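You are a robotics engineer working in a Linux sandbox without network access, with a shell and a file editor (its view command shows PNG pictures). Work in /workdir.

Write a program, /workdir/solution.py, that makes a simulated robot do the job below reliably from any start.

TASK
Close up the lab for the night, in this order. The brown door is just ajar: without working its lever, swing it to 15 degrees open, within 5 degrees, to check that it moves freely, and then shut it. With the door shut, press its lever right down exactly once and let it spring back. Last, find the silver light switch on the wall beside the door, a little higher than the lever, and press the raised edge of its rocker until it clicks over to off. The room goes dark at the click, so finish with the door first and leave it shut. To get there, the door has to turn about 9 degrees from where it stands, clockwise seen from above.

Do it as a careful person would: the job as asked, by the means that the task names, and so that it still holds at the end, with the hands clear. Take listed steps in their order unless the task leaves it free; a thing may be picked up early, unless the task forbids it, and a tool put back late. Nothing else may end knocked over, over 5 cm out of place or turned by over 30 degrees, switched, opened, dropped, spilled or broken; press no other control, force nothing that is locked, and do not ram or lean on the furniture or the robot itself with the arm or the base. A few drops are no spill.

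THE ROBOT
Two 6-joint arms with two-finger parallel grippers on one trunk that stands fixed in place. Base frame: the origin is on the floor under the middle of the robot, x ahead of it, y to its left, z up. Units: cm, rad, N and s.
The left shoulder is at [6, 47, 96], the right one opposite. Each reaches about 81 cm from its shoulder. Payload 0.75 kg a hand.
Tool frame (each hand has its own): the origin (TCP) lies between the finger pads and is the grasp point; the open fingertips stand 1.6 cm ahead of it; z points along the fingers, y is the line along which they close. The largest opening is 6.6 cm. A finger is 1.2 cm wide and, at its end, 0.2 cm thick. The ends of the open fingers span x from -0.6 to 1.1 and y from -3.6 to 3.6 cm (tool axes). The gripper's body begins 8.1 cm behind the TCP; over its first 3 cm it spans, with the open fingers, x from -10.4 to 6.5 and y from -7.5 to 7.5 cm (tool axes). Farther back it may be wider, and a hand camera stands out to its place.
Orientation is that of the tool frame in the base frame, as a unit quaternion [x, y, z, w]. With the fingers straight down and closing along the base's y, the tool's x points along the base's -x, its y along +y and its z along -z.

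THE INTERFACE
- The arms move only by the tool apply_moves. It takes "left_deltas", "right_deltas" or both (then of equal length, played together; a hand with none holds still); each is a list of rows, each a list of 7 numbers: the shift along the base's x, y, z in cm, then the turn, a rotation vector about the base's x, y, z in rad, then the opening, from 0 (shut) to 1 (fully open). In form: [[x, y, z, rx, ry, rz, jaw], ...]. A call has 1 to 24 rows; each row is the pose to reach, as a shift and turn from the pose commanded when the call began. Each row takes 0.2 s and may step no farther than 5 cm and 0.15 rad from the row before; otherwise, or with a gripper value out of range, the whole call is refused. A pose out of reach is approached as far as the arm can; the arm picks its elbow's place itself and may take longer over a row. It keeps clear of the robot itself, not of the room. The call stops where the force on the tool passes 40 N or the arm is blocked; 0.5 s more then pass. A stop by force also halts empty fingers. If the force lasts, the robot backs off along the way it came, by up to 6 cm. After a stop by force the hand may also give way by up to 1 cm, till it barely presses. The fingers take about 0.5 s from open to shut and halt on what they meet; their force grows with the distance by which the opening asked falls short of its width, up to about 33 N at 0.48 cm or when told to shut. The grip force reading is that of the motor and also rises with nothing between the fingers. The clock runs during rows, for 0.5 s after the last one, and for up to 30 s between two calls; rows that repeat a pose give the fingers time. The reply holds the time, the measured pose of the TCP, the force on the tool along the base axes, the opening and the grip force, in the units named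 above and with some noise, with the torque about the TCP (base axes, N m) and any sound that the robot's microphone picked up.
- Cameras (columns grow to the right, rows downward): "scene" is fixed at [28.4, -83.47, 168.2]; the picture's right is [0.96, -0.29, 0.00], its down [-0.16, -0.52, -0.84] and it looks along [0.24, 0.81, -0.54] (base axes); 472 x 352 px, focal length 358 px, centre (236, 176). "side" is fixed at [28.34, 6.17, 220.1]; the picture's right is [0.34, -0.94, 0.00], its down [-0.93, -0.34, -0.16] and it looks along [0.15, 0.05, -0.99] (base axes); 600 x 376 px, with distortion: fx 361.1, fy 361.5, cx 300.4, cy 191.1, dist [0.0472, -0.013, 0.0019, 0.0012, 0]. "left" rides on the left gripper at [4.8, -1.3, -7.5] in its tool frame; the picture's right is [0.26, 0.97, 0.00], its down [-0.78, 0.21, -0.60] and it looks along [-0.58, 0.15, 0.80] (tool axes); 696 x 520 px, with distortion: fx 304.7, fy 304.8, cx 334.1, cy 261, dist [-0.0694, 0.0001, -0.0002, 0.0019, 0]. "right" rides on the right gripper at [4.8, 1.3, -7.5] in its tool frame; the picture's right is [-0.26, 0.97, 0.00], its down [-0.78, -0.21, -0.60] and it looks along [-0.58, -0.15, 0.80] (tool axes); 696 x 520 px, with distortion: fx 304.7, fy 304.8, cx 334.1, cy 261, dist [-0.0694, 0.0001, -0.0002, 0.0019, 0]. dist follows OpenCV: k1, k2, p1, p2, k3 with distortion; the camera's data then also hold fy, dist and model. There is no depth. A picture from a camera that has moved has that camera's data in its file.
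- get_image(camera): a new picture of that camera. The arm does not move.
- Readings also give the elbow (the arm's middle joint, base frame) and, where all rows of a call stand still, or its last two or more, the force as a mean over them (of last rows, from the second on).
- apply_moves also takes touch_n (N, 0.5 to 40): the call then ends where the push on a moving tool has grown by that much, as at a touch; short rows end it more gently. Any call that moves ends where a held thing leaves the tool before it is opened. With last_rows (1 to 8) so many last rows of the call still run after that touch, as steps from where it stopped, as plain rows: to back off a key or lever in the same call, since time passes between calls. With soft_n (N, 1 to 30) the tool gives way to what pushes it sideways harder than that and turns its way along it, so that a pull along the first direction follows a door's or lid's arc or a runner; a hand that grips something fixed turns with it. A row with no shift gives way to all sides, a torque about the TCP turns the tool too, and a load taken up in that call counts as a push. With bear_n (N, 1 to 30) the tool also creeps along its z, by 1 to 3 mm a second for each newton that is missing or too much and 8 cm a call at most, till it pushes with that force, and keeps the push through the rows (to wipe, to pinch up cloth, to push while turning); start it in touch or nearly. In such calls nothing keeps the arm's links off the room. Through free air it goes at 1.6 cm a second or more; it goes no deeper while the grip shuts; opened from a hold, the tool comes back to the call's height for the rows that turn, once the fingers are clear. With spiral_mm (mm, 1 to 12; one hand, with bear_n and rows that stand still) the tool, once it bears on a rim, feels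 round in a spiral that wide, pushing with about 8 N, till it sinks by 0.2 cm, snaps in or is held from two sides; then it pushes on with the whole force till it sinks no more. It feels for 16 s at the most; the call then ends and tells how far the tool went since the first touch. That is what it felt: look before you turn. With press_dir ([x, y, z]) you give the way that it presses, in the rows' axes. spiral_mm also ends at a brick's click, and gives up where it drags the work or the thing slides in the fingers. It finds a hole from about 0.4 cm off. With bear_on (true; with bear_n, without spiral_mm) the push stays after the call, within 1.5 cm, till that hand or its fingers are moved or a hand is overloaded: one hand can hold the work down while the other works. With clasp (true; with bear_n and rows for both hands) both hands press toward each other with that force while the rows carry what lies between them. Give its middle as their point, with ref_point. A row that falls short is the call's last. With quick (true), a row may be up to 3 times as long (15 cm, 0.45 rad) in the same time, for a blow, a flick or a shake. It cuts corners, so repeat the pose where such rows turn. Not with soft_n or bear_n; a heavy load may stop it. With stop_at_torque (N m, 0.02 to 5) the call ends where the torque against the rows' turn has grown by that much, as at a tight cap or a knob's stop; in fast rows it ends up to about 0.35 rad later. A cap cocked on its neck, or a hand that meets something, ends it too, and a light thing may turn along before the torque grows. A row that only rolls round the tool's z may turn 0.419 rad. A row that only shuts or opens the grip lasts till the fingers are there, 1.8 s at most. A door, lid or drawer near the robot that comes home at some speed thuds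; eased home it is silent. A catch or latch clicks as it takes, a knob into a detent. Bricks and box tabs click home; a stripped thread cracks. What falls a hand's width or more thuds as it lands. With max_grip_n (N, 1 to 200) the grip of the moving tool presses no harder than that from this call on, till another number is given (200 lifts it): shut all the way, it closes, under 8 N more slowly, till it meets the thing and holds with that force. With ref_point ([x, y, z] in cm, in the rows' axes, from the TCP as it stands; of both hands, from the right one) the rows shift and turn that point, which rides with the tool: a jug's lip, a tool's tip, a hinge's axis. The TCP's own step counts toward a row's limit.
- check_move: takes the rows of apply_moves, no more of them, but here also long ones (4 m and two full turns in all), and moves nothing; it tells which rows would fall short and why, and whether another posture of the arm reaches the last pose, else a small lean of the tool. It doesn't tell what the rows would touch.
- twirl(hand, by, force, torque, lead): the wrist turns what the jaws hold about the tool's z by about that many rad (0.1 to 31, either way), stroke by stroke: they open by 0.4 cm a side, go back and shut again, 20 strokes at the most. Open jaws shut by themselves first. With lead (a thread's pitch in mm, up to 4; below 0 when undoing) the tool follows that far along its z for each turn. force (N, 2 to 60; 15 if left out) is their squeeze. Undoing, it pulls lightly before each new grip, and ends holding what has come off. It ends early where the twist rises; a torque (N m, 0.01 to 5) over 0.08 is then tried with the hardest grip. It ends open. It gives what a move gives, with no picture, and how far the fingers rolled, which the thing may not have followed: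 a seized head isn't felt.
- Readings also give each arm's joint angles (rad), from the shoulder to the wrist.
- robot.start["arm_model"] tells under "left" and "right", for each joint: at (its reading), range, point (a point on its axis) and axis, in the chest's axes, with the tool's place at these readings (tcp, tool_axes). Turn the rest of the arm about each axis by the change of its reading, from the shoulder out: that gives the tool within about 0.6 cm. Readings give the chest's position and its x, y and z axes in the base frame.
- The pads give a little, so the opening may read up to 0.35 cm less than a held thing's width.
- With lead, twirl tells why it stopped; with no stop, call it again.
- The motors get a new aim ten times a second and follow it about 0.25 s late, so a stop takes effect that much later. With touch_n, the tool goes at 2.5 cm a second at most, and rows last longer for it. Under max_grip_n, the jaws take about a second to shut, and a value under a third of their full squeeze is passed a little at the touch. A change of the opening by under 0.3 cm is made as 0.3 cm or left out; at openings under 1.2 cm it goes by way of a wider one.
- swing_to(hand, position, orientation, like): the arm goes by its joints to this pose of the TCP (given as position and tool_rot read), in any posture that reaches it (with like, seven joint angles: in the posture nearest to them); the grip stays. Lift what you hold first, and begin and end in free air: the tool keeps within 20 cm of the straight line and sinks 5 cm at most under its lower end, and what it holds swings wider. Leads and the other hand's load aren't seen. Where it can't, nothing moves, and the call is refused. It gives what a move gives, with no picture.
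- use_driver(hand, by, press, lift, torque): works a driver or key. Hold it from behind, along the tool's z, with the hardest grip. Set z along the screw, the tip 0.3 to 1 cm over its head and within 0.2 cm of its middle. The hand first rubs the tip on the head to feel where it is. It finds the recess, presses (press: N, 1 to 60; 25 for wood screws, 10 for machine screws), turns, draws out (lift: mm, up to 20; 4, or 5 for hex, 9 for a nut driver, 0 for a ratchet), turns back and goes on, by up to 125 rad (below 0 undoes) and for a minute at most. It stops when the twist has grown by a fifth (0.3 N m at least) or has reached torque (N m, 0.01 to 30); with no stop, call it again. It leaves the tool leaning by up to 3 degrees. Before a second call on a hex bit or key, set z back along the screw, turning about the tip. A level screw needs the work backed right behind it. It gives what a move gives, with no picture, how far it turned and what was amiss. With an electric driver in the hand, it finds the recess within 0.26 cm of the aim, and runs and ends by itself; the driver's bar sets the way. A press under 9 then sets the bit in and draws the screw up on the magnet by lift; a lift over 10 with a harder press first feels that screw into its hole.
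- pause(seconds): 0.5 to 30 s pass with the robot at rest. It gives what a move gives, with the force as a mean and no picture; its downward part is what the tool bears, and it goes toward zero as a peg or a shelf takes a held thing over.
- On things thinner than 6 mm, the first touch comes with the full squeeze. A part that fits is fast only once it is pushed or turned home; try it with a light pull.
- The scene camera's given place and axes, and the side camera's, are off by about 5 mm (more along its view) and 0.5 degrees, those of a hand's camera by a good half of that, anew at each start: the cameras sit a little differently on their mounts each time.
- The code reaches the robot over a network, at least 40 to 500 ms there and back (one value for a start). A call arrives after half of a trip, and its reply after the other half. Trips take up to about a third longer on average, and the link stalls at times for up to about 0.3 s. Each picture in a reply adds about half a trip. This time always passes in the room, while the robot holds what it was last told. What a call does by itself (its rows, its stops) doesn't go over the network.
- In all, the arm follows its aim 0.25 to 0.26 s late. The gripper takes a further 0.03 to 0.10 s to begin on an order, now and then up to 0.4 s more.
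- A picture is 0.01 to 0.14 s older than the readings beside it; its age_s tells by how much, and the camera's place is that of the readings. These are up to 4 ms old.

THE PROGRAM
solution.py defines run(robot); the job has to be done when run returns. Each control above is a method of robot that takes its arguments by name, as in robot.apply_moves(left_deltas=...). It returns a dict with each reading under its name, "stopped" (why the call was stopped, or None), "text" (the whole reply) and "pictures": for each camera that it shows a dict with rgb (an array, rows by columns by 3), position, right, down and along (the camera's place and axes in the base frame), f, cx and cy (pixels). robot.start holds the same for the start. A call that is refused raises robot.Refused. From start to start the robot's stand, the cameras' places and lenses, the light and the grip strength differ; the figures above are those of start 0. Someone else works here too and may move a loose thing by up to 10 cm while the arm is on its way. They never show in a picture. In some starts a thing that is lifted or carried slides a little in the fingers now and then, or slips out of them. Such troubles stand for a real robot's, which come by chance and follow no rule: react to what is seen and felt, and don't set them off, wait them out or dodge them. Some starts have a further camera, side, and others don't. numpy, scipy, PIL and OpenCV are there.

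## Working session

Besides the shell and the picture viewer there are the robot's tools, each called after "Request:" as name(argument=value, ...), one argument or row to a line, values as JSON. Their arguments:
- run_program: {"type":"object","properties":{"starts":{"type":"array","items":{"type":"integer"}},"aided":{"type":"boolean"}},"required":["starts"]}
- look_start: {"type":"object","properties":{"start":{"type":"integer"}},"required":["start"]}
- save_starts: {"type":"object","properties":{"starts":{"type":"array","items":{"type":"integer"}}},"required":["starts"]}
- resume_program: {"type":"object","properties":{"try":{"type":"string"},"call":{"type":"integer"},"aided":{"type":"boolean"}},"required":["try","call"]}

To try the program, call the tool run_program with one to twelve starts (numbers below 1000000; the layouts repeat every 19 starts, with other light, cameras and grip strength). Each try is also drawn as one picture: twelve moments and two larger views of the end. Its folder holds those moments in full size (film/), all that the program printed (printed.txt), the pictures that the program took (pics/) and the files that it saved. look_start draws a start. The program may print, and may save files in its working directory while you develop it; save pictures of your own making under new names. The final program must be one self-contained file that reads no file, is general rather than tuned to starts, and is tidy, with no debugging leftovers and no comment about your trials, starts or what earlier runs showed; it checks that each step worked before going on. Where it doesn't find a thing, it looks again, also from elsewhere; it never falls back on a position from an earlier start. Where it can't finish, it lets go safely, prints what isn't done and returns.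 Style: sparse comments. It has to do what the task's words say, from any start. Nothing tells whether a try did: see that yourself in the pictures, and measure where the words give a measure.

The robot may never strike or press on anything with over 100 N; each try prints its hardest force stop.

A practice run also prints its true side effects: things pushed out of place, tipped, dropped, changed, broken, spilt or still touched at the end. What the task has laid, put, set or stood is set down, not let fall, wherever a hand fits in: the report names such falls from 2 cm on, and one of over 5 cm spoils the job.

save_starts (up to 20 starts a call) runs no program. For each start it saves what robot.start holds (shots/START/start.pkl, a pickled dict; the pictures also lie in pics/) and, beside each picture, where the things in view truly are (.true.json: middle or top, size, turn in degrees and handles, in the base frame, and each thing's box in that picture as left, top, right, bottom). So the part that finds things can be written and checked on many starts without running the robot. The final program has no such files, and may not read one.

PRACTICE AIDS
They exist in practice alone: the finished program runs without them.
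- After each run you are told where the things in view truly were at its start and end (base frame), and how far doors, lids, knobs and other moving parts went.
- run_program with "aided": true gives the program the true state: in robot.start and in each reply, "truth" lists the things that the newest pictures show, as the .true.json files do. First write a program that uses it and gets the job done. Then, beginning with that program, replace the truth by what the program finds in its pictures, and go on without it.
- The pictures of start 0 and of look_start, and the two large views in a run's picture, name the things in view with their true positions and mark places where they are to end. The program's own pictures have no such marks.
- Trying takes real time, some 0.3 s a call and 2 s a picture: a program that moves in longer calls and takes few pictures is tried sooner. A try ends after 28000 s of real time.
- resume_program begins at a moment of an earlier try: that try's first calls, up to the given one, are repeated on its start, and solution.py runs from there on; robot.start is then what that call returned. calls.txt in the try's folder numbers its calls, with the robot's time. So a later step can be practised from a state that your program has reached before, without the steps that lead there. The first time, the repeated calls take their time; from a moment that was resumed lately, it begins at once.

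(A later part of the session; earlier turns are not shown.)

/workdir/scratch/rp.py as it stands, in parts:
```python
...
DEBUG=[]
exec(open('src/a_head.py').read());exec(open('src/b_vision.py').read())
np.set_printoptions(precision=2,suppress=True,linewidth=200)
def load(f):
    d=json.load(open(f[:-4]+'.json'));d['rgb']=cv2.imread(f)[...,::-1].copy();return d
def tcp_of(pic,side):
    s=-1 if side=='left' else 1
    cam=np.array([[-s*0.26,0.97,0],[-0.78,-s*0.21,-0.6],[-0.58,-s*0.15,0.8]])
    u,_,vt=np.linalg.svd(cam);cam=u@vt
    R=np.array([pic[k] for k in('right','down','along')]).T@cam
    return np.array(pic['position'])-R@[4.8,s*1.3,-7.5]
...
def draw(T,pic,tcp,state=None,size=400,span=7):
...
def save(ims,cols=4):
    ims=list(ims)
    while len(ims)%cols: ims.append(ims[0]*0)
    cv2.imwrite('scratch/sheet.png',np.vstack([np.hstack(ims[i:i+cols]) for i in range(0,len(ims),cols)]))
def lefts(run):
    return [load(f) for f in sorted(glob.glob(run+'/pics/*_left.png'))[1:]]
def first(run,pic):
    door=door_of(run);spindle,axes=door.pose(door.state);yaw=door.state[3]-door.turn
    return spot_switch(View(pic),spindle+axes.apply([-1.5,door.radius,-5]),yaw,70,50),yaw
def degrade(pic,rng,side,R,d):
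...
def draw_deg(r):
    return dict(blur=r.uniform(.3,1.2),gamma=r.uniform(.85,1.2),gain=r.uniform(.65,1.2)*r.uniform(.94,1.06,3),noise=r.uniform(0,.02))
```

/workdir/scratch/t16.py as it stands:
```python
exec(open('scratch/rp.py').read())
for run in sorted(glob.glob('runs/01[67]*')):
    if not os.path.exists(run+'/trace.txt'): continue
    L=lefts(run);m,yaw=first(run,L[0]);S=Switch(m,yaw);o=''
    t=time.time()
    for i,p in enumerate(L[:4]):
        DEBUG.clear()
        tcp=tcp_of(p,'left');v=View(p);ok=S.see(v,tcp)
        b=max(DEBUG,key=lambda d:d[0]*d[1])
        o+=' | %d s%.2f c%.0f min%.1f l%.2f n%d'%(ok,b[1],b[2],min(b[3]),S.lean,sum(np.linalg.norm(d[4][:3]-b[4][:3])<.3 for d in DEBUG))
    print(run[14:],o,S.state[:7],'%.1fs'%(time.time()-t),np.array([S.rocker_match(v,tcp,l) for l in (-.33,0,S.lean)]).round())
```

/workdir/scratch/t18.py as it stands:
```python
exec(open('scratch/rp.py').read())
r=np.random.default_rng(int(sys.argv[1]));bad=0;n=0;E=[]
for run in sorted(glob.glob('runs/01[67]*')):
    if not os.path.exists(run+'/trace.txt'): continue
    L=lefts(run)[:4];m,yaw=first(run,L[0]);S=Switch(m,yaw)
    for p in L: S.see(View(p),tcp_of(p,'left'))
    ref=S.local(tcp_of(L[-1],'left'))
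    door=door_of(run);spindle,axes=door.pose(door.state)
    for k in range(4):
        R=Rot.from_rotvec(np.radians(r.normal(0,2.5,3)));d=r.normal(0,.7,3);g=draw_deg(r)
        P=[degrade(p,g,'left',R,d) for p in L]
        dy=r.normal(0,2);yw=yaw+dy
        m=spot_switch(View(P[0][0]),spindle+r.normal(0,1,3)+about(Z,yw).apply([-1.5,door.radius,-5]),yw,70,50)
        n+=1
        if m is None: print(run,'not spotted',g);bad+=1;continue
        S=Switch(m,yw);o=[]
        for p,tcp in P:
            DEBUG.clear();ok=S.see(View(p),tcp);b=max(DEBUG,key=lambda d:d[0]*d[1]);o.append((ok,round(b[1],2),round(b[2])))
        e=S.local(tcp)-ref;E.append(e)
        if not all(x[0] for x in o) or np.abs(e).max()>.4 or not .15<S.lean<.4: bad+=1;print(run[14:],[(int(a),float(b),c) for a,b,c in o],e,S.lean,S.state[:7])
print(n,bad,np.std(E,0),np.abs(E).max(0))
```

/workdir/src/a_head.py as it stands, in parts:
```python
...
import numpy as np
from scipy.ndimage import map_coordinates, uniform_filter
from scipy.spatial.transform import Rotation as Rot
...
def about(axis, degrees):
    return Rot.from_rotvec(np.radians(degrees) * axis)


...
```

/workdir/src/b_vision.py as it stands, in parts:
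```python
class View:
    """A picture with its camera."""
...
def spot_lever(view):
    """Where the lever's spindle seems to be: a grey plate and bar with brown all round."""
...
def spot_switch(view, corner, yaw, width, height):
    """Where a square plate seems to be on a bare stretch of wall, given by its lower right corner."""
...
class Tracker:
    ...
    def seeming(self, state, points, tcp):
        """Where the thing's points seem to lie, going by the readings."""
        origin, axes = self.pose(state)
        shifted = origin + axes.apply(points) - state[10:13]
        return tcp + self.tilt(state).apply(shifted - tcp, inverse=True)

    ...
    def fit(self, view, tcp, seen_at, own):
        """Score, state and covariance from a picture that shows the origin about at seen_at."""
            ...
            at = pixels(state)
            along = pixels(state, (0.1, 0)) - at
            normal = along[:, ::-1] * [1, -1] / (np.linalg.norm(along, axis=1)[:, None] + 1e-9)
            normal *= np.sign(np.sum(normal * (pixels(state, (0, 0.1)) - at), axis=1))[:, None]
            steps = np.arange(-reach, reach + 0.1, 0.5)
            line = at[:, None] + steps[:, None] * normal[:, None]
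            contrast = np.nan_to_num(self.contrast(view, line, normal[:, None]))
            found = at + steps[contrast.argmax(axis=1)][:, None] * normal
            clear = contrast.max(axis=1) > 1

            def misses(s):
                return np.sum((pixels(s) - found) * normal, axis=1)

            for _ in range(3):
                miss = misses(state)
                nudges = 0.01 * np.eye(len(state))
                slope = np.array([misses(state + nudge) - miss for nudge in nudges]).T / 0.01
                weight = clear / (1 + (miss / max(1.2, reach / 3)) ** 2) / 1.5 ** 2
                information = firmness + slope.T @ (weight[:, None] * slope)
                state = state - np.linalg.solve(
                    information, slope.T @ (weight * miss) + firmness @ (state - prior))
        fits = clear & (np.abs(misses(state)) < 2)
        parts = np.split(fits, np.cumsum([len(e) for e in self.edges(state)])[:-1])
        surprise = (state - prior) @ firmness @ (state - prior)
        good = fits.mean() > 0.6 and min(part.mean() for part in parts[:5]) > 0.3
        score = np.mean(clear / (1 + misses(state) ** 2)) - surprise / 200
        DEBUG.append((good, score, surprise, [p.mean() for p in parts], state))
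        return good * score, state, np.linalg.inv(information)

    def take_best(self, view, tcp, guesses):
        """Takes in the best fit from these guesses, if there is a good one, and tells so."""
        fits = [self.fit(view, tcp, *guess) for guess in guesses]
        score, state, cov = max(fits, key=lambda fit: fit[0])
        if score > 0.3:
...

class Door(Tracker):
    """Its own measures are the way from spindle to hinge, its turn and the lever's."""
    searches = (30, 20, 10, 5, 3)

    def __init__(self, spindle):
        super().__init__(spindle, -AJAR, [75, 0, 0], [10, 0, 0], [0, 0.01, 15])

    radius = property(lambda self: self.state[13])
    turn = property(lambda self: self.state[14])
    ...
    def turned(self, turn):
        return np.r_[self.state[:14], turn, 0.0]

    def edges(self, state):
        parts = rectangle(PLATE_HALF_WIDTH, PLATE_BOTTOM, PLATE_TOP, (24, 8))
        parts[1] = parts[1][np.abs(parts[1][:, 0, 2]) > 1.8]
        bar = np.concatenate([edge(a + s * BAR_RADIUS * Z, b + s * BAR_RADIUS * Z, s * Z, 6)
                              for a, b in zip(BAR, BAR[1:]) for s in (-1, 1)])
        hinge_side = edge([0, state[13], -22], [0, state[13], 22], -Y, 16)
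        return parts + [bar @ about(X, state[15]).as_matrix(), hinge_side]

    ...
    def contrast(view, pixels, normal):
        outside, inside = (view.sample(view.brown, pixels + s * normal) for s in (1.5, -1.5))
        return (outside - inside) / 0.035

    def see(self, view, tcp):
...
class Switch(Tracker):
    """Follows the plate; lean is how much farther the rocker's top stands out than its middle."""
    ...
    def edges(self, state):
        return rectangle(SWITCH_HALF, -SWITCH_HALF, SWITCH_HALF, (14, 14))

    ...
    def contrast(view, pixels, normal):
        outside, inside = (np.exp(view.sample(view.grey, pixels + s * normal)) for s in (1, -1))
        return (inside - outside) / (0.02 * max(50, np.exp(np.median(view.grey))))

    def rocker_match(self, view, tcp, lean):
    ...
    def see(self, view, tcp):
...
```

```bash
cd /workdir && cat > scratch/t19.py <<'E'
exec(open('scratch/rp.py').read())
seed=int(sys.argv[1]);r=np.random.default_rng(seed)
for run in sorted(glob.glob('runs/01[67]*')):
    if not os.path.exists(run+'/trace.txt'): continue
    T=[[float(x) for x in re.findall(r'-?\d+\.?\d*',l)] for l in open(run+'/trace.txt') if 'see Door' in l]
    L=[load(f) for f in sorted(glob.glob(run+'/pics/*_right.png'))][-len(T):]
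    R=Rot.from_rotvec(np.radians(r.normal(0,2,3)));d=r.normal(0,.7,3);g=draw_deg(r)
    P=[degrade(p,g,'right',R,d) if seed else (p,tcp_of(p,'right')) for p in L]
    D=None;o='';t=time.time()
    for (p,tcp),tr in zip(P,T):
        v=View(p)
        if D is None:
            m=spot_lever(v)
            if m is None: o+=' | none';continue
            D=Door(m)
        if tr[14]>5: D.state=D.turned(9)
        if tr[14]<-3: D.state=D.turned(-6)
        DEBUG.clear();ok=D.see(v,tcp);b=max(DEBUG,key=lambda d:d[0]*d[1])
        o+=' | %s%.2f c%.0f %+.1f/%+.0f'%('' if ok else 'FAIL ',b[1],b[2],D.turn-tr[14],D.lever)
    print(run[14:],o,'r%.0f'%D.radius,'%.0fs'%(time.time()-t),flush=True)
E
(python scratch/t19.py 0 > scratch/o0.txt &  python scratch/t19.py 1 > scratch/o1.txt; wait); cat scratch/o0.txt scratch/o1.txt
```

```text
202  | 0.81 c1 +0.0/-1 | 0.77 c4 +0.0/-0 | 0.79 c2 -0.0/-0 | 0.76 c1 +0.0/-0 | 0.77 c7 -0.0/-1 | 0.79 c1 -0.0/-1 | 0.77 c1 -0.0/-1 r70 13s
303  | 0.76 c1 -0.0/-0 | 0.77 c1 +0.0/-0 | 0.74 c1 -0.0/-0 | 0.77 c0 +0.0/-0 | 0.76 c4 -0.0/-0 | 0.75 c3 +0.0/-1 | 0.74 c1 -0.0/-0 r70 18s
404  | 0.72 c1 +0.0/-0 | 0.75 c2 -0.0/-0 | 0.73 c2 -0.0/-0 | 0.70 c0 -0.0/-0 | 0.74 c7 -0.0/-0 | 0.74 c1 +0.0/-1 | 0.70 c0 +0.0/-1 r71 16s
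505  | 0.81 c1 +0.0/-1 | 0.79 c1 -0.0/-0 | 0.79 c0 +0.0/-0 | 0.79 c0 -0.0/-0 | 0.73 c1 +0.0/-0 | 0.79 c1 +0.0/-1 | 0.76 c0 +0.0/-0 r70 13s
606  | 0.74 c2 +0.0/-1 | 0.77 c0 +0.0/-0 | 0.73 c0 +0.0/-0 | 0.72 c1 +0.0/-0 | 0.72 c3 +0.0/+0 | 0.76 c1 -0.0/-1 | 0.73 c1 -0.0/-0 r68 17s
707  | 0.83 c0 +0.0/-0 | 0.81 c0 -0.0/-1 | 0.79 c0 -0.0/-0 | 0.77 c1 -0.0/-0 | 0.81 c2 -0.0/-0 | 0.80 c0 -0.0/-1 | 0.77 c0 -0.0/-0 r70 11s
808  | 0.72 c1 +0.0/-0 | 0.73 c1 +0.0/-0 | 0.69 c0 +0.0/-0 | 0.73 c0 +0.0/-0 | 0.69 c5 +0.0/-0 | 0.70 c3 +0.0/-1 | 0.71 c1 +0.0/-0 r70 17s
1000  | 0.77 c2 +0.0/+0 | 0.72 c2 +0.0/-0 | 0.76 c1 +0.0/-0 | 0.72 c1 -0.0/-0 | 0.67 c7 -0.0/-0 | 0.71 c3 +0.0/-1 | 0.73 c1 +0.0/-0 r69 16s
1001  | 0.83 c1 +0.0/-1 | 0.83 c2 -0.0/-1 | 0.81 c2 -0.0/-0 | 0.77 c0 -0.0/-0 | 0.75 c6 -0.0/-0 | 0.78 c1 +0.0/-1 | 0.76 c2 -0.0/-0 r72 14s
1002  | 0.78 c1 +0.0/-1 | 0.74 c3 -0.0/-0 | 0.77 c1 +0.0/-1 | 0.76 c0 -0.0/-0 | 0.69 c13 -0.0/-0 | 0.71 c2 +0.0/-1 | 0.75 c0 +0.0/-1 r73 17s
1003  | 0.82 c3 -0.0/-0 | 0.79 c2 +0.0/-0 | 0.79 c1 +0.0/-0 | 0.79 c1 +0.0/-0 | 0.70 c17 +0.0/-0 | 0.76 c5 -0.0/-1 | 0.75 c3 -0.0/-1 r71 14s
1004  | 0.77 c2 -0.0/+0 | 0.69 c5 +0.0/-0 | 0.68 c2 -0.0/-0 | 0.70 c1 -0.0/-0 | 0.65 c12 +0.0/-0 | 0.69 c4 +0.0/-0 | 0.74 c2 +0.0/+0 r70 17s
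1005  | 0.81 c3 +0.0/-1 | 0.78 c1 +0.0/-0 | 0.77 c0 -0.0/-0 | 0.72 c1 -0.0/+0 | 0.72 c3 -0.0/-0 | 0.76 c1 -0.0/-1 | 0.74 c2 +0.0/-1 r68 15s
1006  | 0.81 c1 -0.0/+0 | 0.80 c0 +0.0/-0 | 0.76 c0 -0.0/-0 | 0.79 c0 +0.0/-0 | 0.75 c4 -0.0/-0 | 0.72 c2 -0.0/-1 | 0.72 c1 -0.0/-0 r71 14s
1007  | 0.82 c2 +0.0/-0 | 0.80 c0 -0.0/-0 | 0.78 c0 +0.0/-0 | 0.75 c0 -0.0/-0 | 0.79 c1 -0.0/-0 | 0.73 c2 -0.0/-1 | 0.73 c1 +0.0/-1 r71 15s
1008  | 0.78 c1 -0.0/+0 | 0.75 c1 -0.0/-0 | 0.70 c1 +0.0/-0 | 0.69 c1 -0.0/-0 | 0.70 c5 -0.0/-0 | 0.71 c3 -0.0/-1 | 0.72 c1 +0.0/-0 r71 17s
1009  | 0.77 c1 +0.0/-0 | 0.74 c1 +0.0/+0 | 0.75 c1 -0.0/-0 | 0.73 c1 +0.0/-0 | 0.72 c2 -0.0/-0 | 0.71 c0 +0.0/-1 | 0.70 c1 -0.0/-0 r68 16s
101  | 0.77 c1 -0.0/-0 | 0.74 c1 -0.0/-0 | 0.72 c0 +0.0/-0 | 0.75 c0 +0.0/-0 | 0.74 c1 +0.0/-0 | 0.72 c2 -0.0/-1 | 0.74 c0 -0.0/-0 r69 17s
1010  | 0.83 c2 -0.0/-0 | 0.77 c0 -0.0/-0 | 0.76 c0 -0.0/-0 | 0.77 c0 -0.0/-0 | 0.74 c2 -0.0/-0 | 0.77 c1 -0.0/-1 | 0.78 c1 -0.0/-0 r69 15s
202  | 0.75 c1 +0.0/-1 | 0.69 c3 -0.2/-0 | 0.73 c1 -0.2/-0 | 0.62 c2 -0.3/-0 | 0.61 c7 -0.1/-0 | 0.69 c1 -0.3/-1 | 0.71 c2 -0.3/-1 r69 18s
303  | 0.60 c2 -0.0/+0 | 0.61 c0 -0.1/-0 | 0.57 c1 -0.1/-0 | 0.56 c1 -0.0/-0 | 0.57 c4 -0.2/-1 | 0.58 c2 +0.1/-1 | 0.57 c1 +0.2/-0 r72 20s
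404  | 0.73 c2 +0.0/-0 | 0.78 c1 -0.0/-0 | 0.77 c1 -0.1/-0 | 0.73 c0 -0.1/-0 | 0.71 c8 -0.0/-0 | 0.76 c2 -0.1/-1 | 0.74 c1 -0.1/-1 r70 16s
505  | 0.74 c1 +0.0/-1 | 0.76 c0 -0.0/-0 | 0.77 c0 +0.0/-0 | 0.72 c0 -0.0/-0 | 0.68 c1 -0.1/-0 | 0.69 c0 +0.0/-1 | 0.70 c0 -0.0/-0 r70 15s
606  | 0.71 c2 +0.0/-1 | 0.72 c0 -0.0/-0 | 0.66 c2 +0.1/-0 | 0.66 c1 -0.1/-0 | 0.66 c3 +0.0/+0 | 0.68 c1 -0.0/-1 | 0.62 c1 +0.0/-0 r68 17s
707  | 0.57 c0 -0.0/-1 | 0.58 c2 -0.2/-1 | 0.59 c1 +0.0/-0 | 0.59 c0 -0.1/-1 | 0.56 c0 -0.2/-1 | 0.62 c1 +0.1/-1 | 0.54 c0 +0.1/-1 r71 17s
808  | 0.71 c1 -0.0/-0 | 0.69 c1 -0.1/-0 | 0.67 c0 -0.0/-0 | 0.68 c0 -0.1/+0 | 0.63 c5 +0.0/-0 | 0.62 c3 -0.1/-1 | 0.68 c1 -0.0/-0 r70 16s
1000  | 0.64 c2 +0.0/-1 | 0.55 c1 -0.0/-0 | 0.58 c1 -0.1/-0 | 0.56 c0 -0.1/+0 | 0.54 c7 -0.3/-1 | 0.55 c2 -0.0/-0 | 0.51 c1 -0.1/-1 r70 18s
1001  | 0.73 c1 +0.0/-1 | 0.73 c2 +0.1/-0 | 0.72 c2 +0.1/-1 | 0.73 c0 +0.1/-1 | 0.65 c4 -0.0/-0 | 0.67 c2 +0.1/-1 | 0.66 c1 +0.1/-1 r72 17s
1002  | 0.70 c1 +0.0/-0 | 0.64 c4 -0.2/-0 | 0.64 c1 -0.1/-1 | 0.68 c0 -0.2/-0 | 0.59 c12 -0.2/-0 | 0.63 c2 -0.0/-1 | 0.66 c0 +0.0/-1 r75 17s
1003  | 0.76 c3 -0.0/-0 | 0.75 c2 +0.1/-0 | 0.76 c1 +0.1/-0 | 0.78 c1 +0.1/-0 | 0.64 c16 +0.2/-0 | 0.72 c5 -0.0/-1 | 0.71 c4 +0.0/-1 r70 16s
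1004  | 0.70 c2 -0.0/-0 | 0.63 c4 +0.1/-0 | 0.66 c2 +0.1/-1 | 0.68 c2 +0.0/-0 | 0.61 c12 +0.1/-0 | 0.63 c4 +0.0/-0 | 0.70 c2 -0.1/+0 r69 15s
1005  | 0.56 c3 +0.0/-0 | 0.53 c1 +0.0/+0 | 0.55 c3 -0.0/-1 | 0.53 c1 -0.0/+0 | 0.54 c3 -0.0/+1 | 0.57 c1 -0.2/-0 | 0.51 c3 -0.0/+37 r68 18s
1006  | 0.80 c1 -0.0/+0 | 0.74 c1 +0.0/-0 | 0.74 c0 +0.0/-0 | 0.75 c0 +0.0/-0 | 0.73 c3 +0.1/-0 | 0.70 c2 +0.0/-1 | 0.70 c1 +0.0/-0 r71 17s
1007  | 0.67 c3 +0.0/+0 | 0.68 c2 +0.0/-1 | 0.61 c0 -0.1/-0 | 0.66 c0 -0.0/-1 | 0.69 c2 +0.1/+0 | 0.61 c0 -0.1/-1 | 0.59 c2 -0.1/-0 r70 16s
1008  | 0.65 c3 +0.0/+0 | 0.70 c1 +0.2/-0 | 0.66 c2 +0.1/+0 | 0.60 c3 +0.1/+0 | 0.68 c5 +0.1/-0 | 0.68 c4 +0.1/-0 | 0.67 c2 +0.0/-0 r71 16s
1009  | 0.76 c1 +0.0/-0 | 0.70 c2 +0.0/-0 | 0.73 c2 +0.0/-0 | 0.69 c1 +0.0/-0 | 0.69 c4 -0.0/-0 | 0.70 c0 +0.1/-1 | 0.70 c0 +0.1/-0 r68 16s
101  | 0.62 c2 -0.0/-0 | 0.60 c1 -0.0/-1 | 0.56 c0 -0.1/-0 | 0.59 c1 -0.0/-1 | 0.59 c3 -0.1/+1 | 0.61 c0 +0.0/-0 | 0.55 c0 -0.1/-0 r69 18s
1010  | 0.59 c2 +0.0/-0 | 0.63 c0 -0.0/+0 | 0.59 c1 -0.1/+0 | 0.54 c0 -0.0/-0 | 0.57 c2 -0.4/-0 | 0.56 c0 +0.1/-1 | 0.59 c0 +0.1/-0 r70 17s
```

```bash
cd /workdir && python - <<'E'
s=open('src/b_vision.py').read()
s=s.replace('''            clear = contrast.max(axis=1) > 1
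''','''            strength = contrast.max(axis=1)
            clear = strength > 1
''')
a=s.index("        fits = clear & (np.abs(misses(state)) < 2)")
b=s.index("class Door(")
s=s[:a]+'''        miss = misses(state)
        fits = clear & (np.abs(miss) < 2)
        parts = np.split(fits, np.cumsum([len(e) for e in self.edges(state)])[:-1])
        surprise = (state - prior) @ firmness @ (state - prior)
        score = np.mean(np.tanh(strength / 5) / (1 + (miss / 2) ** 2)) - surprise / 200
        DEBUG.append((fits.mean() > 0.6 and min(part.mean() for part in parts[:5]) > 0.3 and surprise < 60, score, surprise, [p.mean() for p in parts], state))
        if fits.mean() < 0.6 or min(part.mean() for part in parts[:5]) < 0.3 or surprise > 60:
            return None
        return score, state, np.linalg.inv(information)

    def take_best(self, view, tcp, guesses):
        """Takes in the best fit from these guesses; tells whether there was one."""
        fits = list(filter(None, (self.fit(view, tcp, *guess) for guess in guesses)))
        if fits:
            _, self.state, self.cov = max(fits, key=lambda fit: fit[0])
        return bool(fits)


'''+s[b:]
open('src/b_vision.py','w').write(s)
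E
cat > scratch/t20.py <<'E'
exec(open('scratch/rp.py').read())
ims=[]
for run in ['runs/017_start1004','runs/016_start202','runs/016_start606']:
    L=lefts(run)[:4];m,yaw=first(run,L[0]);S=Switch(m,yaw)
    for i,p in enumerate(L):
        tcp=tcp_of(p,'left');v=View(p);DEBUG.clear()
        e=S.seeming(S.state,np.zeros(3),tcp);sp=spot_switch(v,e-about(Z,S.state[3]).apply([0,18,18]),S.state[3],36,36)
        S.see(v,tcp);f=S.seeming(S.state,np.zeros(3),tcp)
        print(i,'exp',e-f,'spot',None if sp is None else sp-f,[(int(d[0]),round(float(d[1]),2)) for d in DEBUG])
    ims.append(draw(S,p,tcp,size=500,span=6))
save(ims,3)
E
python scratch/t20.py
```

```text
0 exp [-1.86 -0.22 -1.28] spot [-1.86 -0.22 -1.28] [(1, 0.97), (1, 0.96), (1, 0.97), (1, 0.97)]
1 exp [-0.15  0.44  0.11] spot [-0.15 -0.06 -0.39] [(1, 0.98), (1, 0.98), (1, 0.98), (1, 0.98)]
2 exp [-0.03 -0.15 -0.11] spot [-0.03 -0.15 -0.36] [(1, 0.97), (1, 0.97), (1, 0.97), (1, 0.97)]
3 exp [-0.05 -0.09 -0.04] spot [-0.05 -0.09 -0.04] [(1, 0.76), (1, 0.76), (1, 0.76), (1, 0.92)]
0 exp [-0.15  0.11 -0.47] spot [-0.15  0.11 -0.47] [(1, 0.98), (1, 0.98), (1, 0.98), (1, 0.98)]
1 exp [-0.18 -0.33 -0.23] spot [-0.18 -0.08 -0.48] [(1, 0.98), (1, 0.99), (1, 0.99), (1, 0.98)]
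2 exp [ 0.04 -0.19 -0.08] spot [ 0.04  0.06 -0.33] [(1, 0.98), (1, 0.98), (1, 0.97), (1, 0.97)]
3 exp [-0.05 -0.02 -0.09] spot [-0.05 -0.02 -0.34] [(1, 0.76), (1, 0.77), (1, 0.76), (1, 0.93)]
0 exp [-2.74  0.02 -1.49] spot [-2.74  0.02 -1.49] [(1, 0.91), (1, 0.91), (1, 0.91), (1, 0.91)]
1 exp [-0.1   0.14 -0.61] spot [-0.1   0.14 -0.61] [(1, 0.98), (1, 0.98), (1, 0.98), (1, 0.98)]
2 exp [ 0.01  0.1  -0.11] spot [ 0.01  0.1  -0.36] [(1, 0.97), (1, 0.97), (1, 0.97), (1, 0.97)]
3 exp [-0.06 -0.05 -0.11] spot [-0.06 -0.05 -0.11] [(1, 0.75), (0, 0.63), (1, 0.75), (1, 0.93)]
```

View /workdir/scratch/sheet.png

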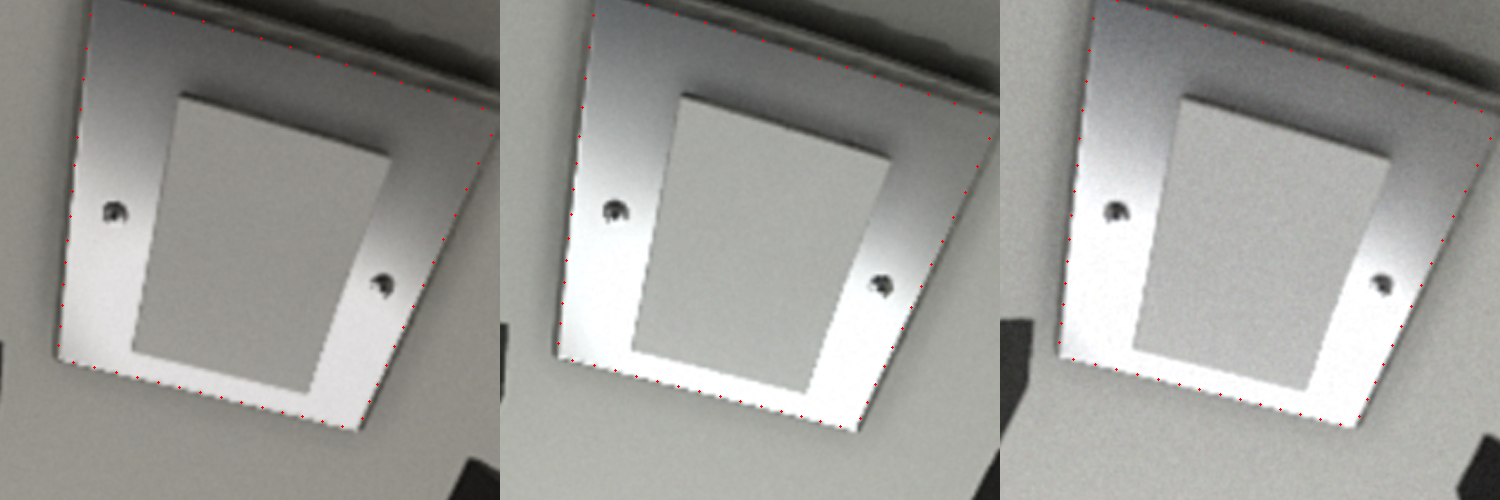

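```bash
cd /workdir && python - <<'E'
s=open('src/b_vision.py').read()
old='''        return (inside - outside) / (0.02 * max(50, np.exp(np.median(view.grey))))
'''
assert old in s
s=s.replace(old,'''        drop = np.nan_to_num(inside - outside) / (0.02 * max(50, np.exp(np.median(view.grey))))
        # Capped, so that the innermost clear step wins: the underside makes a second one.
        return np.minimum(drop, 5) * (drop == maximum_filter1d(drop, 7))
''')
open('src/b_vision.py','w').write(s)
h=open('src/a_head.py').read()
h=h.replace("import map_coordinates, uniform_filter","import map_coordinates, maximum_filter1d, uniform_filter")
open('src/a_head.py','w').write(h)
E
python scratch/t20.py | grep '^3'; python scratch/t16.py | cut -c1-210
(python scratch/t18.py 0 > scratch/o0.txt &  python scratch/t18.py 1 > scratch/o1.txt; wait); cat scratch/o0.txt scratch/o1.txt
```

```text
3 exp [-0.06 -0.09 -0.04] spot [-0.06 -0.09 -0.04] [(1, 0.73), (1, 0.59), (1, 0.73), (1, 0.74)]
3 exp [-0.05 -0.02 -0.1 ] spot [-0.05 -0.02 -0.35] [(1, 0.74), (1, 0.74), (1, 0.74), (1, 0.74)]
3 exp [-0.07 -0.05 -0.11] spot [-0.07 -0.05 -0.11] [(1, 0.74), (0, 0.53), (1, 0.74), (1, 0.74)]
202  | 1 s0.75 c0 min1.0 l0.20 n4 | 1 s0.75 c0 min1.0 l0.25 n4 | 1 s0.75 c0 min1.0 l0.25 n4 | 1 s0.74 c0 min1.0 l0.30 n4 [ 73.92  44.07 118.27   0.58  -0.94  -0.41   1.77] 0.9s [13. 18. 35.]
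303  | 1 s0.75 c0 min1.0 l0.25 n4 | 1 s0.75 c0 min1.0 l0.25 n4 | 1 s0.75 c0 min1.0 l0.25 n4 | 1 s0.74 c0 min1.0 l0.30 n3 [ 73.13  44.25 119.17   0.51  -1.45   1.98   1.4 ] 1.1s [12. 18. 35.]
404  | 1 s0.75 c0 min1.0 l0.15 n4 | 1 s0.75 c0 min1.0 l0.20 n4 | 1 s0.75 c1 min1.0 l0.30 n4 | 1 s0.72 c0 min1.0 l0.30 n3 [ 73.81  45.63 118.7   -0.31   1.19   0.24  -1.33] 0.9s [12. 19. 35.]
505  | 1 s0.75 c0 min1.0 l0.20 n4 | 1 s0.75 c1 min1.0 l0.25 n4 | 1 s0.75 c0 min1.0 l0.25 n4 | 1 s0.74 c0 min1.0 l0.25 n4 [ 73.76  44.37 119.41   0.25  -1.76   0.88   1.15] 0.9s [13. 17. 34.]
606  | 1 s0.74 c1 min1.0 l0.30 n4 | 1 s0.75 c1 min1.0 l0.20 n4 | 1 s0.75 c0 min1.0 l0.25 n4 | 1 s0.74 c0 min1.0 l0.25 n3 [ 74.5   45.19 118.54   0.38  -3.3   -0.34  -0.07] 0.9s [13. 20. 34.]
707  | 1 s0.75 c0 min1.0 l0.20 n4 | 1 s0.75 c0 min1.0 l0.25 n4 | 1 s0.75 c0 min1.0 l0.20 n4 | 1 s0.74 c0 min1.0 l0.30 n3 [ 74.48  38.89 119.07   0.38  -2.18   0.     1.59] 0.9s [12. 16. 34.]
808  | 1 s0.74 c2 min1.0 l0.25 n4 | 1 s0.75 c1 min1.0 l0.25 n4 | 1 s0.74 c1 min1.0 l0.25 n4 | 1 s0.73 c1 min1.0 l0.30 n3 [ 74.    42.01 119.21   0.36  -5.52   0.34   3.96] 1.0s [12. 21. 35.]
1000  | 1 s0.74 c1 min1.0 l0.05 n4 | 1 s0.74 c1 min1.0 l0.20 n4 | 1 s0.75 c1 min1.0 l0.25 n4 | 1 s0.73 c1 min1.0 l0.30 n3 [ 74.22  44.03 118.82   0.22  -0.92   0.08   1.86] 0.7s [12. 20. 35.]
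1001  | 1 s0.75 c0 min1.0 l0.20 n4 | 1 s0.75 c0 min1.0 l0.25 n4 | 1 s0.75 c0 min1.0 l0.25 n4 | 1 s0.73 c0 min1.0 l0.30 n3 [ 73.5   43.85 118.82   0.31  -1.05   0.87   2.24] 0.8s [12. 21. 35.]
1002  | 1 s0.74 c1 min1.0 l0.20 n4 | 1 s0.75 c1 min1.0 l0.25 n4 | 1 s0.75 c0 min1.0 l0.30 n4 | 1 s0.73 c0 min1.0 l0.30 n3 [ 74.23  45.01 118.    -0.76  -3.08  -1.36  -1.21] 0.9s [12. 21. 36.]
1003  | 1 s0.75 c1 min1.0 l0.15 n4 | 1 s0.75 c1 min1.0 l0.25 n4 | 1 s0.74 c1 min1.0 l0.20 n4 | 1 s0.74 c1 min1.0 l0.30 n4 [ 74.23  43.38 117.61   0.48  -4.18  -1.41   2.15] 0.9s [12. 18. 35.]
1004  | 1 s0.75 c1 min1.0 l0.25 n4 | 1 s0.75 c0 min1.0 l0.25 n4 | 1 s0.75 c0 min1.0 l0.25 n4 | 1 s0.74 c0 min1.0 l0.30 n3 [ 72.76  43.64 119.97  -0.18  -0.57   3.38   0.84] 0.9s [12. 19. 36.]
1005  | 1 s0.74 c1 min1.0 l0.15 n4 | 1 s0.75 c1 min1.0 l0.25 n4 | 1 s0.75 c0 min1.0 l0.25 n4 | 1 s0.73 c1 min1.0 l0.30 n3 [ 73.73  44.58 118.43   0.53  -3.27  -0.34   0.38] 0.8s [12. 17. 35.]
1006  | 1 s0.75 c1 min1.0 l0.20 n3 | 1 s0.75 c0 min1.0 l0.20 n4 | 1 s0.75 c0 min1.0 l0.25 n4 | 1 s0.73 c0 min1.0 l0.25 n3 [ 72.91  43.63 119.65   0.17  -1.63   2.11   1.  ] 0.8s [13. 23. 34.]
1007  | 1 s0.75 c0 min1.0 l0.20 n4 | 1 s0.75 c0 min1.0 l0.25 n4 | 1 s0.75 c0 min1.0 l0.25 n4 | 1 s0.73 c0 min1.0 l0.30 n3 [ 73.55  49.24 119.2    0.25  -1.79   0.53   1.03] 0.9s [13. 19. 36.]
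1008  | 1 s0.75 c0 min1.0 l0.15 n4 | 1 s0.75 c0 min1.0 l0.25 n4 | 1 s0.75 c0 min1.0 l0.25 n4 | 1 s0.73 c0 min1.0 l0.30 n3 [ 73.09  40.52 118.9    0.4   -1.31   1.31  -1.15] 1.0s [12. 21. 35.]
1009  | 1 s0.73 c4 min1.0 l0.05 n4 | 1 s0.69 c10 min1.0 l0.25 n3 | 1 s0.73 c3 min1.0 l0.25 n4 | 1 s0.73 c4 min1.0 l0.20 n4 [ 75.49  46.86 117.62   2.13   5.76  -2.87  -0.09] 1.0s [12. 25. 29.]
101  | 1 s0.75 c1 min1.0 l0.15 n4 | 1 s0.75 c0 min1.0 l0.25 n4 | 1 s0.75 c0 min1.0 l0.25 n4 | 1 s0.74 c0 min1.0 l0.30 n3 [ 72.92  49.95 119.53   0.22   0.98   2.37   0.17] 0.9s [12. 18. 35.]
1010  | 1 s0.75 c1 min1.0 l0.20 n4 | 1 s0.75 c0 min1.0 l0.25 n4 | 1 s0.75 c0 min1.0 l0.25 n4 | 1 s0.74 c1 min1.0 l0.25 n4 [ 73.59  51.74 119.18   0.45   3.05   0.68  -1.83] 1.0s [12. 18. 35.]
76 0 [0.02 0.04 0.03] [0.12 0.12 0.17]
1002 [(1, 0.57, 16), (1, 0.52, 22), (0, 0.22, 7), (0, 0.13, 15)] [ 2.95 -0.33 -6.68] 0.5 [ 70.5   44.03 125.77  -1.61  -3.07 -10.87  -1.57]
runs/017_start1005 not spotted {'blur': 1.0737901909995247, 'gamma': 0.9571052974015278, 'gain': array([0.69, 0.65, 0.66]), 'noise': 0.011586704526936702}
76 2 [0.34 0.06 0.77] [2.95 0.33 6.68]
```

```bash
cd /workdir && cat > scratch/t21.py <<'E'
exec(open('scratch/rp.py').read())
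for run in sorted(glob.glob('runs/01[67]*')):
    if not os.path.exists(run+'/trace.txt'): continue
    L=lefts(run);g=[np.median(View(p).grey) for p in L]
    print(run[14:],np.array(g),'drop %.2f'%(g[-2]-g[-1]))
E
python scratch/t21.py; grep -h 'switch_off:52' runs/017_start100[0-3]/trace.txt | cut -c1-200; sed -n '/^def find_door/,/^def open_door/p;/^def find_switch/,$p' src/c_task.py
```

```text
202 [5.03 4.98 5.07 5.1  5.01 2.13] drop 2.88
303 [5.   4.98 4.91 5.01 4.99 2.12] drop 2.87
404 [5.13 5.07 4.97 5.07 5.13 2.13] drop 3.00
505 [5.13 5.06 5.13 5.17 5.14 2.14] drop 3.00
606 [5.19 5.15 5.14 5.16 5.03 2.17] drop 2.86
707 [5.2  5.16 5.29 5.19 5.19 2.16] drop 3.03
808 [5.09 5.03 4.91 5.01 4.97 2.1 ] drop 2.87
1000 [5.13 5.12 5.18 5.11 5.11 2.11] drop 3.00
1001 [5.19 5.06 5.04 5.08 5.12 2.12] drop 3.00
1002 [4.94 4.93 4.97 4.96 4.98 2.11] drop 2.87
1003 [5.13 5.16 5.19 5.11 5.14 2.13] drop 3.01
1004 [4.99 4.96 4.98 4.98 4.93 2.13] drop 2.80
1005 [5.08 5.17 5.24 5.11 5.22 2.13] drop 3.09
1006 [5.14 5.13 5.12 5.13 5.12 2.13] drop 3.00
1007 [5.14 5.12 5.09 5.01 5.04 2.18] drop 2.86
1008 [5.14 5.03 5.1  5.12 5.11 2.12] drop 2.99
1009 [4.92 4.75 4.73 4.8  4.71] drop 0.09
101 [5.26 5.13 5.14 5.12 5.2  2.11] drop 3.08
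1010 [5.08 5.11 5.16 5.14 5.13 2.14] drop 2.99
62 switch_off:522 t109.2 p [ 64.94  44.54 118.23] loc [-9.41  0.43 -0.66] F [-11.   1.  -2.] w 0.16 q6 -0.515   
63 switch_off:524 t110.6 p [ 66.53  44.05 120.67] loc [-7.83 -0.07  1.78] F [-17.   1.  -4.] w 0.16 q6 -0.408   
64 switch_off:524 t111.9 p [ 68.55  43.99 120.42] loc [-5.81 -0.15  1.53] F [-18.   1.  -4.] w 0.16 q6 -0.396   
65 switch_off:524 t113.1 p [ 70.55  43.95 120.69] loc [-3.81 -0.21  1.8 ] F [-18.  -0.  -4.] w 0.16 q6 -0.358   
66 switch_off:526 t118.0 p [ 71.96  43.98 120.48] loc [-2.4  -0.2   1.59] F [-1. -0.  0.] w 0.16 q6 -0.337 STOP stopped in row 19 (left hand): the force click 
67 switch_off:528 t119.3 p [ 65.56  43.99 119.81] loc [-8.8  -0.12  0.92] F [17.  0.  2.] w 0.16 q6 -0.433   
68 switch_off:529 t122.1 p [ 65.47  43.94 119.69] loc [-8.89 -0.17  0.8 ] F [ 1. -1.  1.] w 6.61 q6 -0.433   
62 switch_off:522 t108.7 p [ 64.36  44.19 118.25] loc [-9.2   0.27 -0.69] F [-10.  -0.  -2.] w 0.27 q6 -0.534   
63 switch_off:524 t110.2 p [ 65.68  44.11 120.59] loc [-7.88  0.18  1.65] F [-15.   2.  -4.] w 0.27 q6 -0.449   
64 switch_off:524 t111.7 p [ 67.8   44.02 120.61] loc [-5.76  0.07  1.67] F [-17.   1.  -5.] w 0.27 q6 -0.422   
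65 switch_off:524 t112.9 p [ 69.75  43.69 120.59] loc [-3.81 -0.27  1.65] F [-17.  -1.  -4.] w 0.27 q6 -0.4   
66 switch_off:526 t117.5 p [ 71.19  43.65 120.51] loc [-2.37 -0.32  1.57] F [-18.  -1.  -6.] w 0.27 q6 -0.377   
67 switch_off:526 t119.3 p [ 71.42  43.65 120.52] loc [-2.14 -0.32  1.58] F [-2.  1.  1.] w 0.27 q6 -0.37 STOP stopped in row 5 (left hand): the force  click 
68 switch_off:528 t120.8 p [ 64.98  43.66 119.8 ] loc [-8.58 -0.26  0.86] F [16. -0.  1.] w 0.27 q6 -0.468   
69 switch_off:529 t122.8 p [ 64.84  43.67 119.83] loc [-8.72 -0.25  0.89] F [16. -0.  2.] w 6.56 q6 -0.476   
59 switch_off:522 t101.3 p [ 64.64  44.9  117.36] loc [-9.62 -0.3  -0.86] F [-13.  -1.  -0.] w 0.27 q6 -0.476   
60 switch_off:524 t102.8 p [ 66.57  45.24 120.17] loc [-7.7   0.09  1.95] F [-16.   1.  -5.] w 0.27 q6 -0.386   
61 switch_off:524 t103.9 p [ 68.55  45.22 120.07] loc [-5.72  0.11  1.85] F [-18.   1.  -5.] w 0.27 q6 -0.358   
62 switch_off:524 t105.0 p [ 70.53  44.91 119.94] loc [-3.73 -0.16  1.72] F [-18.   1.  -4.] w 0.27 q6 -0.319   
63 switch_off:526 t109.5 p [ 72.05  44.98 119.78] loc [-2.21 -0.05  1.56] F [-18.  -1.  -5.] w 0.27 q6 -0.291   
64 switch_off:526 t111.6 p [ 72.36  44.97 119.86] loc [-1.9  -0.06  1.64] F [ 1. -0.  2.] w 0.27 q6 -0.281 STOP stopped in row 7 (left hand): the force  click 
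65 switch_off:528 t112.9 p [ 65.96  45.2  119.2 ] loc [-8.31  0.03  0.98] F [18. -0.  3.] w 0.27 q6 -0.372   
66 switch_off:529 t114.8 p [ 65.87  45.13 119.12] loc [-8.4  -0.04  0.9 ] F [17.  2.  0.] w 6.54 q6 -0.374   
58 switch_off:522 t93.9 p [ 65.    43.44 116.82] loc [-9.3   0.01 -0.88] F [-12.   1.  -2.] w 0.32 q6 -0.504   
59 switch_off:524 t95.3 p [ 66.54  43.38 119.58] loc [-7.76 -0.06  1.88] F [-17.   0.  -4.] w 0.32 q6 -0.407   
60 switch_off:524 t96.5 p [ 68.6   43.43 119.36] loc [-5.7  -0.03  1.66] F [-18.  -0.  -4.] w 0.32 q6 -0.386   
61 switch_off:524 t97.6 p [ 70.44  43.47 119.42] loc [-3.86 -0.01  1.72] F [-18.   0.  -4.] w 0.32 q6 -0.354   
62 switch_off:526 t102.0 p [ 72.04  43.57 119.39] loc [-2.26  0.08  1.69] F [-20.   2.  -4.] w 0.32 q6 -0.323   
63 switch_off:526 t104.2 p [ 72.41  43.55 119.44] loc [-1.89  0.06  1.74] F [ 0. -1.  2.] w 0.32 q6 -0.314 STOP stopped in row 8 (left hand): the force  click 
64 switch_off:528 t105.5 p [ 66.01  43.52 118.57] loc [-8.29  0.08  0.87] F [17. -0.  0.] w 0.32 q6 -0.424   
65 switch_off:529 t107.3 p [ 65.89  43.57 118.54] loc [-8.41  0.13  0.84] F [17.  0. -1.] w 6.54 q6 -0.424   
def find_door(hand):
    views = chain([View(hand.robot.start["pictures"][hand.side])], fixed_views(hand.robot))
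    hand.face_forward(DOOR_ROLL)
    for place in viewpoints(hand, map(spot_lever, views), [0, 0]):
        hand.goto(place, DOOR_TOOL)
        view = hand.look()
        spindle = spot_lever(view)
        if spindle is not None:
            door = Door(spindle)
            if door.see(view, hand.position):
                return door
    raise Trouble("the door's lever was not found")


def open_door(hand, door):
def find_switch(hand, door):
    """Searches the wall beyond the hinge, which lies in the plane of the shut door."""
    spindle, axes = door.pose(door.state)
    yaw = door.state[3] - door.turn

    def spot(view):
        return spot_switch(view, spindle + axes.apply([-1.5, door.radius, -5]), yaw, 70, 50)

    hand.face_forward(0)
    for place in viewpoints(hand, map(spot, fixed_views(hand.robot)), [0, -10]):
        hand.goto(place, SWITCH_TOOL)
        view = hand.look()
        middle = spot(view)
        if middle is not None:
            switch = Switch(middle, yaw)
            if switch.see(view, hand.position):
                return switch
    raise Trouble("the light switch was not found")


def switch_off(hand, switch):
    """Presses the rocker's raised end with the shut fingertips till the room is dark."""
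    raised_end = None
    for attempt in range(4):
        for point in ([-21, 0, -6], [-14, 0, -2.5], [-9.5, 0, -0.5]):
            inspect(hand, switch, point, SWITCH_TOOL)
        if abs(switch.lean) > 0.1:
            if raised_end == -np.sign(switch.lean):
                return
            raised_end = np.sign(switch.lean)
            lit = np.median(hand.look().grey)
            tip = [-ROCKER_PROUD, 0, 0.3 + 1.7 * raised_end] - SWITCH_TOOL.apply(FINGERTIP * Z)
            ahead = switch.pose(switch.state)[1].apply(X)
            hand.set_jaw(0.03)
            for gap in (5.5, 3.5, 1.6):
                hand.goto(*switch.target(tip - gap * X, SWITCH_TOOL), step=1.0)
            for _ in range(2):
                if hand.shift(1.5 * ahead, step=0.08, touch_n=8 + 4 * attempt):
                    break
            hand.shift(-7 * ahead)
            hand.set_jaw(1.0)
            if np.median(hand.look().grey) < lit - 1:
                return
        switch = Switch(switch.state[:3], switch.state[3])
    raise Trouble("the rocker does not click over")


def run(robot):
    right, left = Hand(robot, "right"), Hand(robot, "left")
    to_do = ["swing the door open", "shut the door", "press the lever", "switch the light off"]
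    try:
        door = find_door(right)
        for step in (open_door, shut_door, press_lever):
            step(right, door)
            to_do.pop(0)
        right.withdraw()
        switch_off(left, find_switch(left, door))
        left.withdraw()
        print("Done.")
    except (Trouble, robot.Refused) as trouble:
        print(f"Stopped, as {trouble}. Not done: {', '.join(to_do)}.")
        for hand in (right, left):
            with suppress(robot.Refused):
                hand.withdraw()
```

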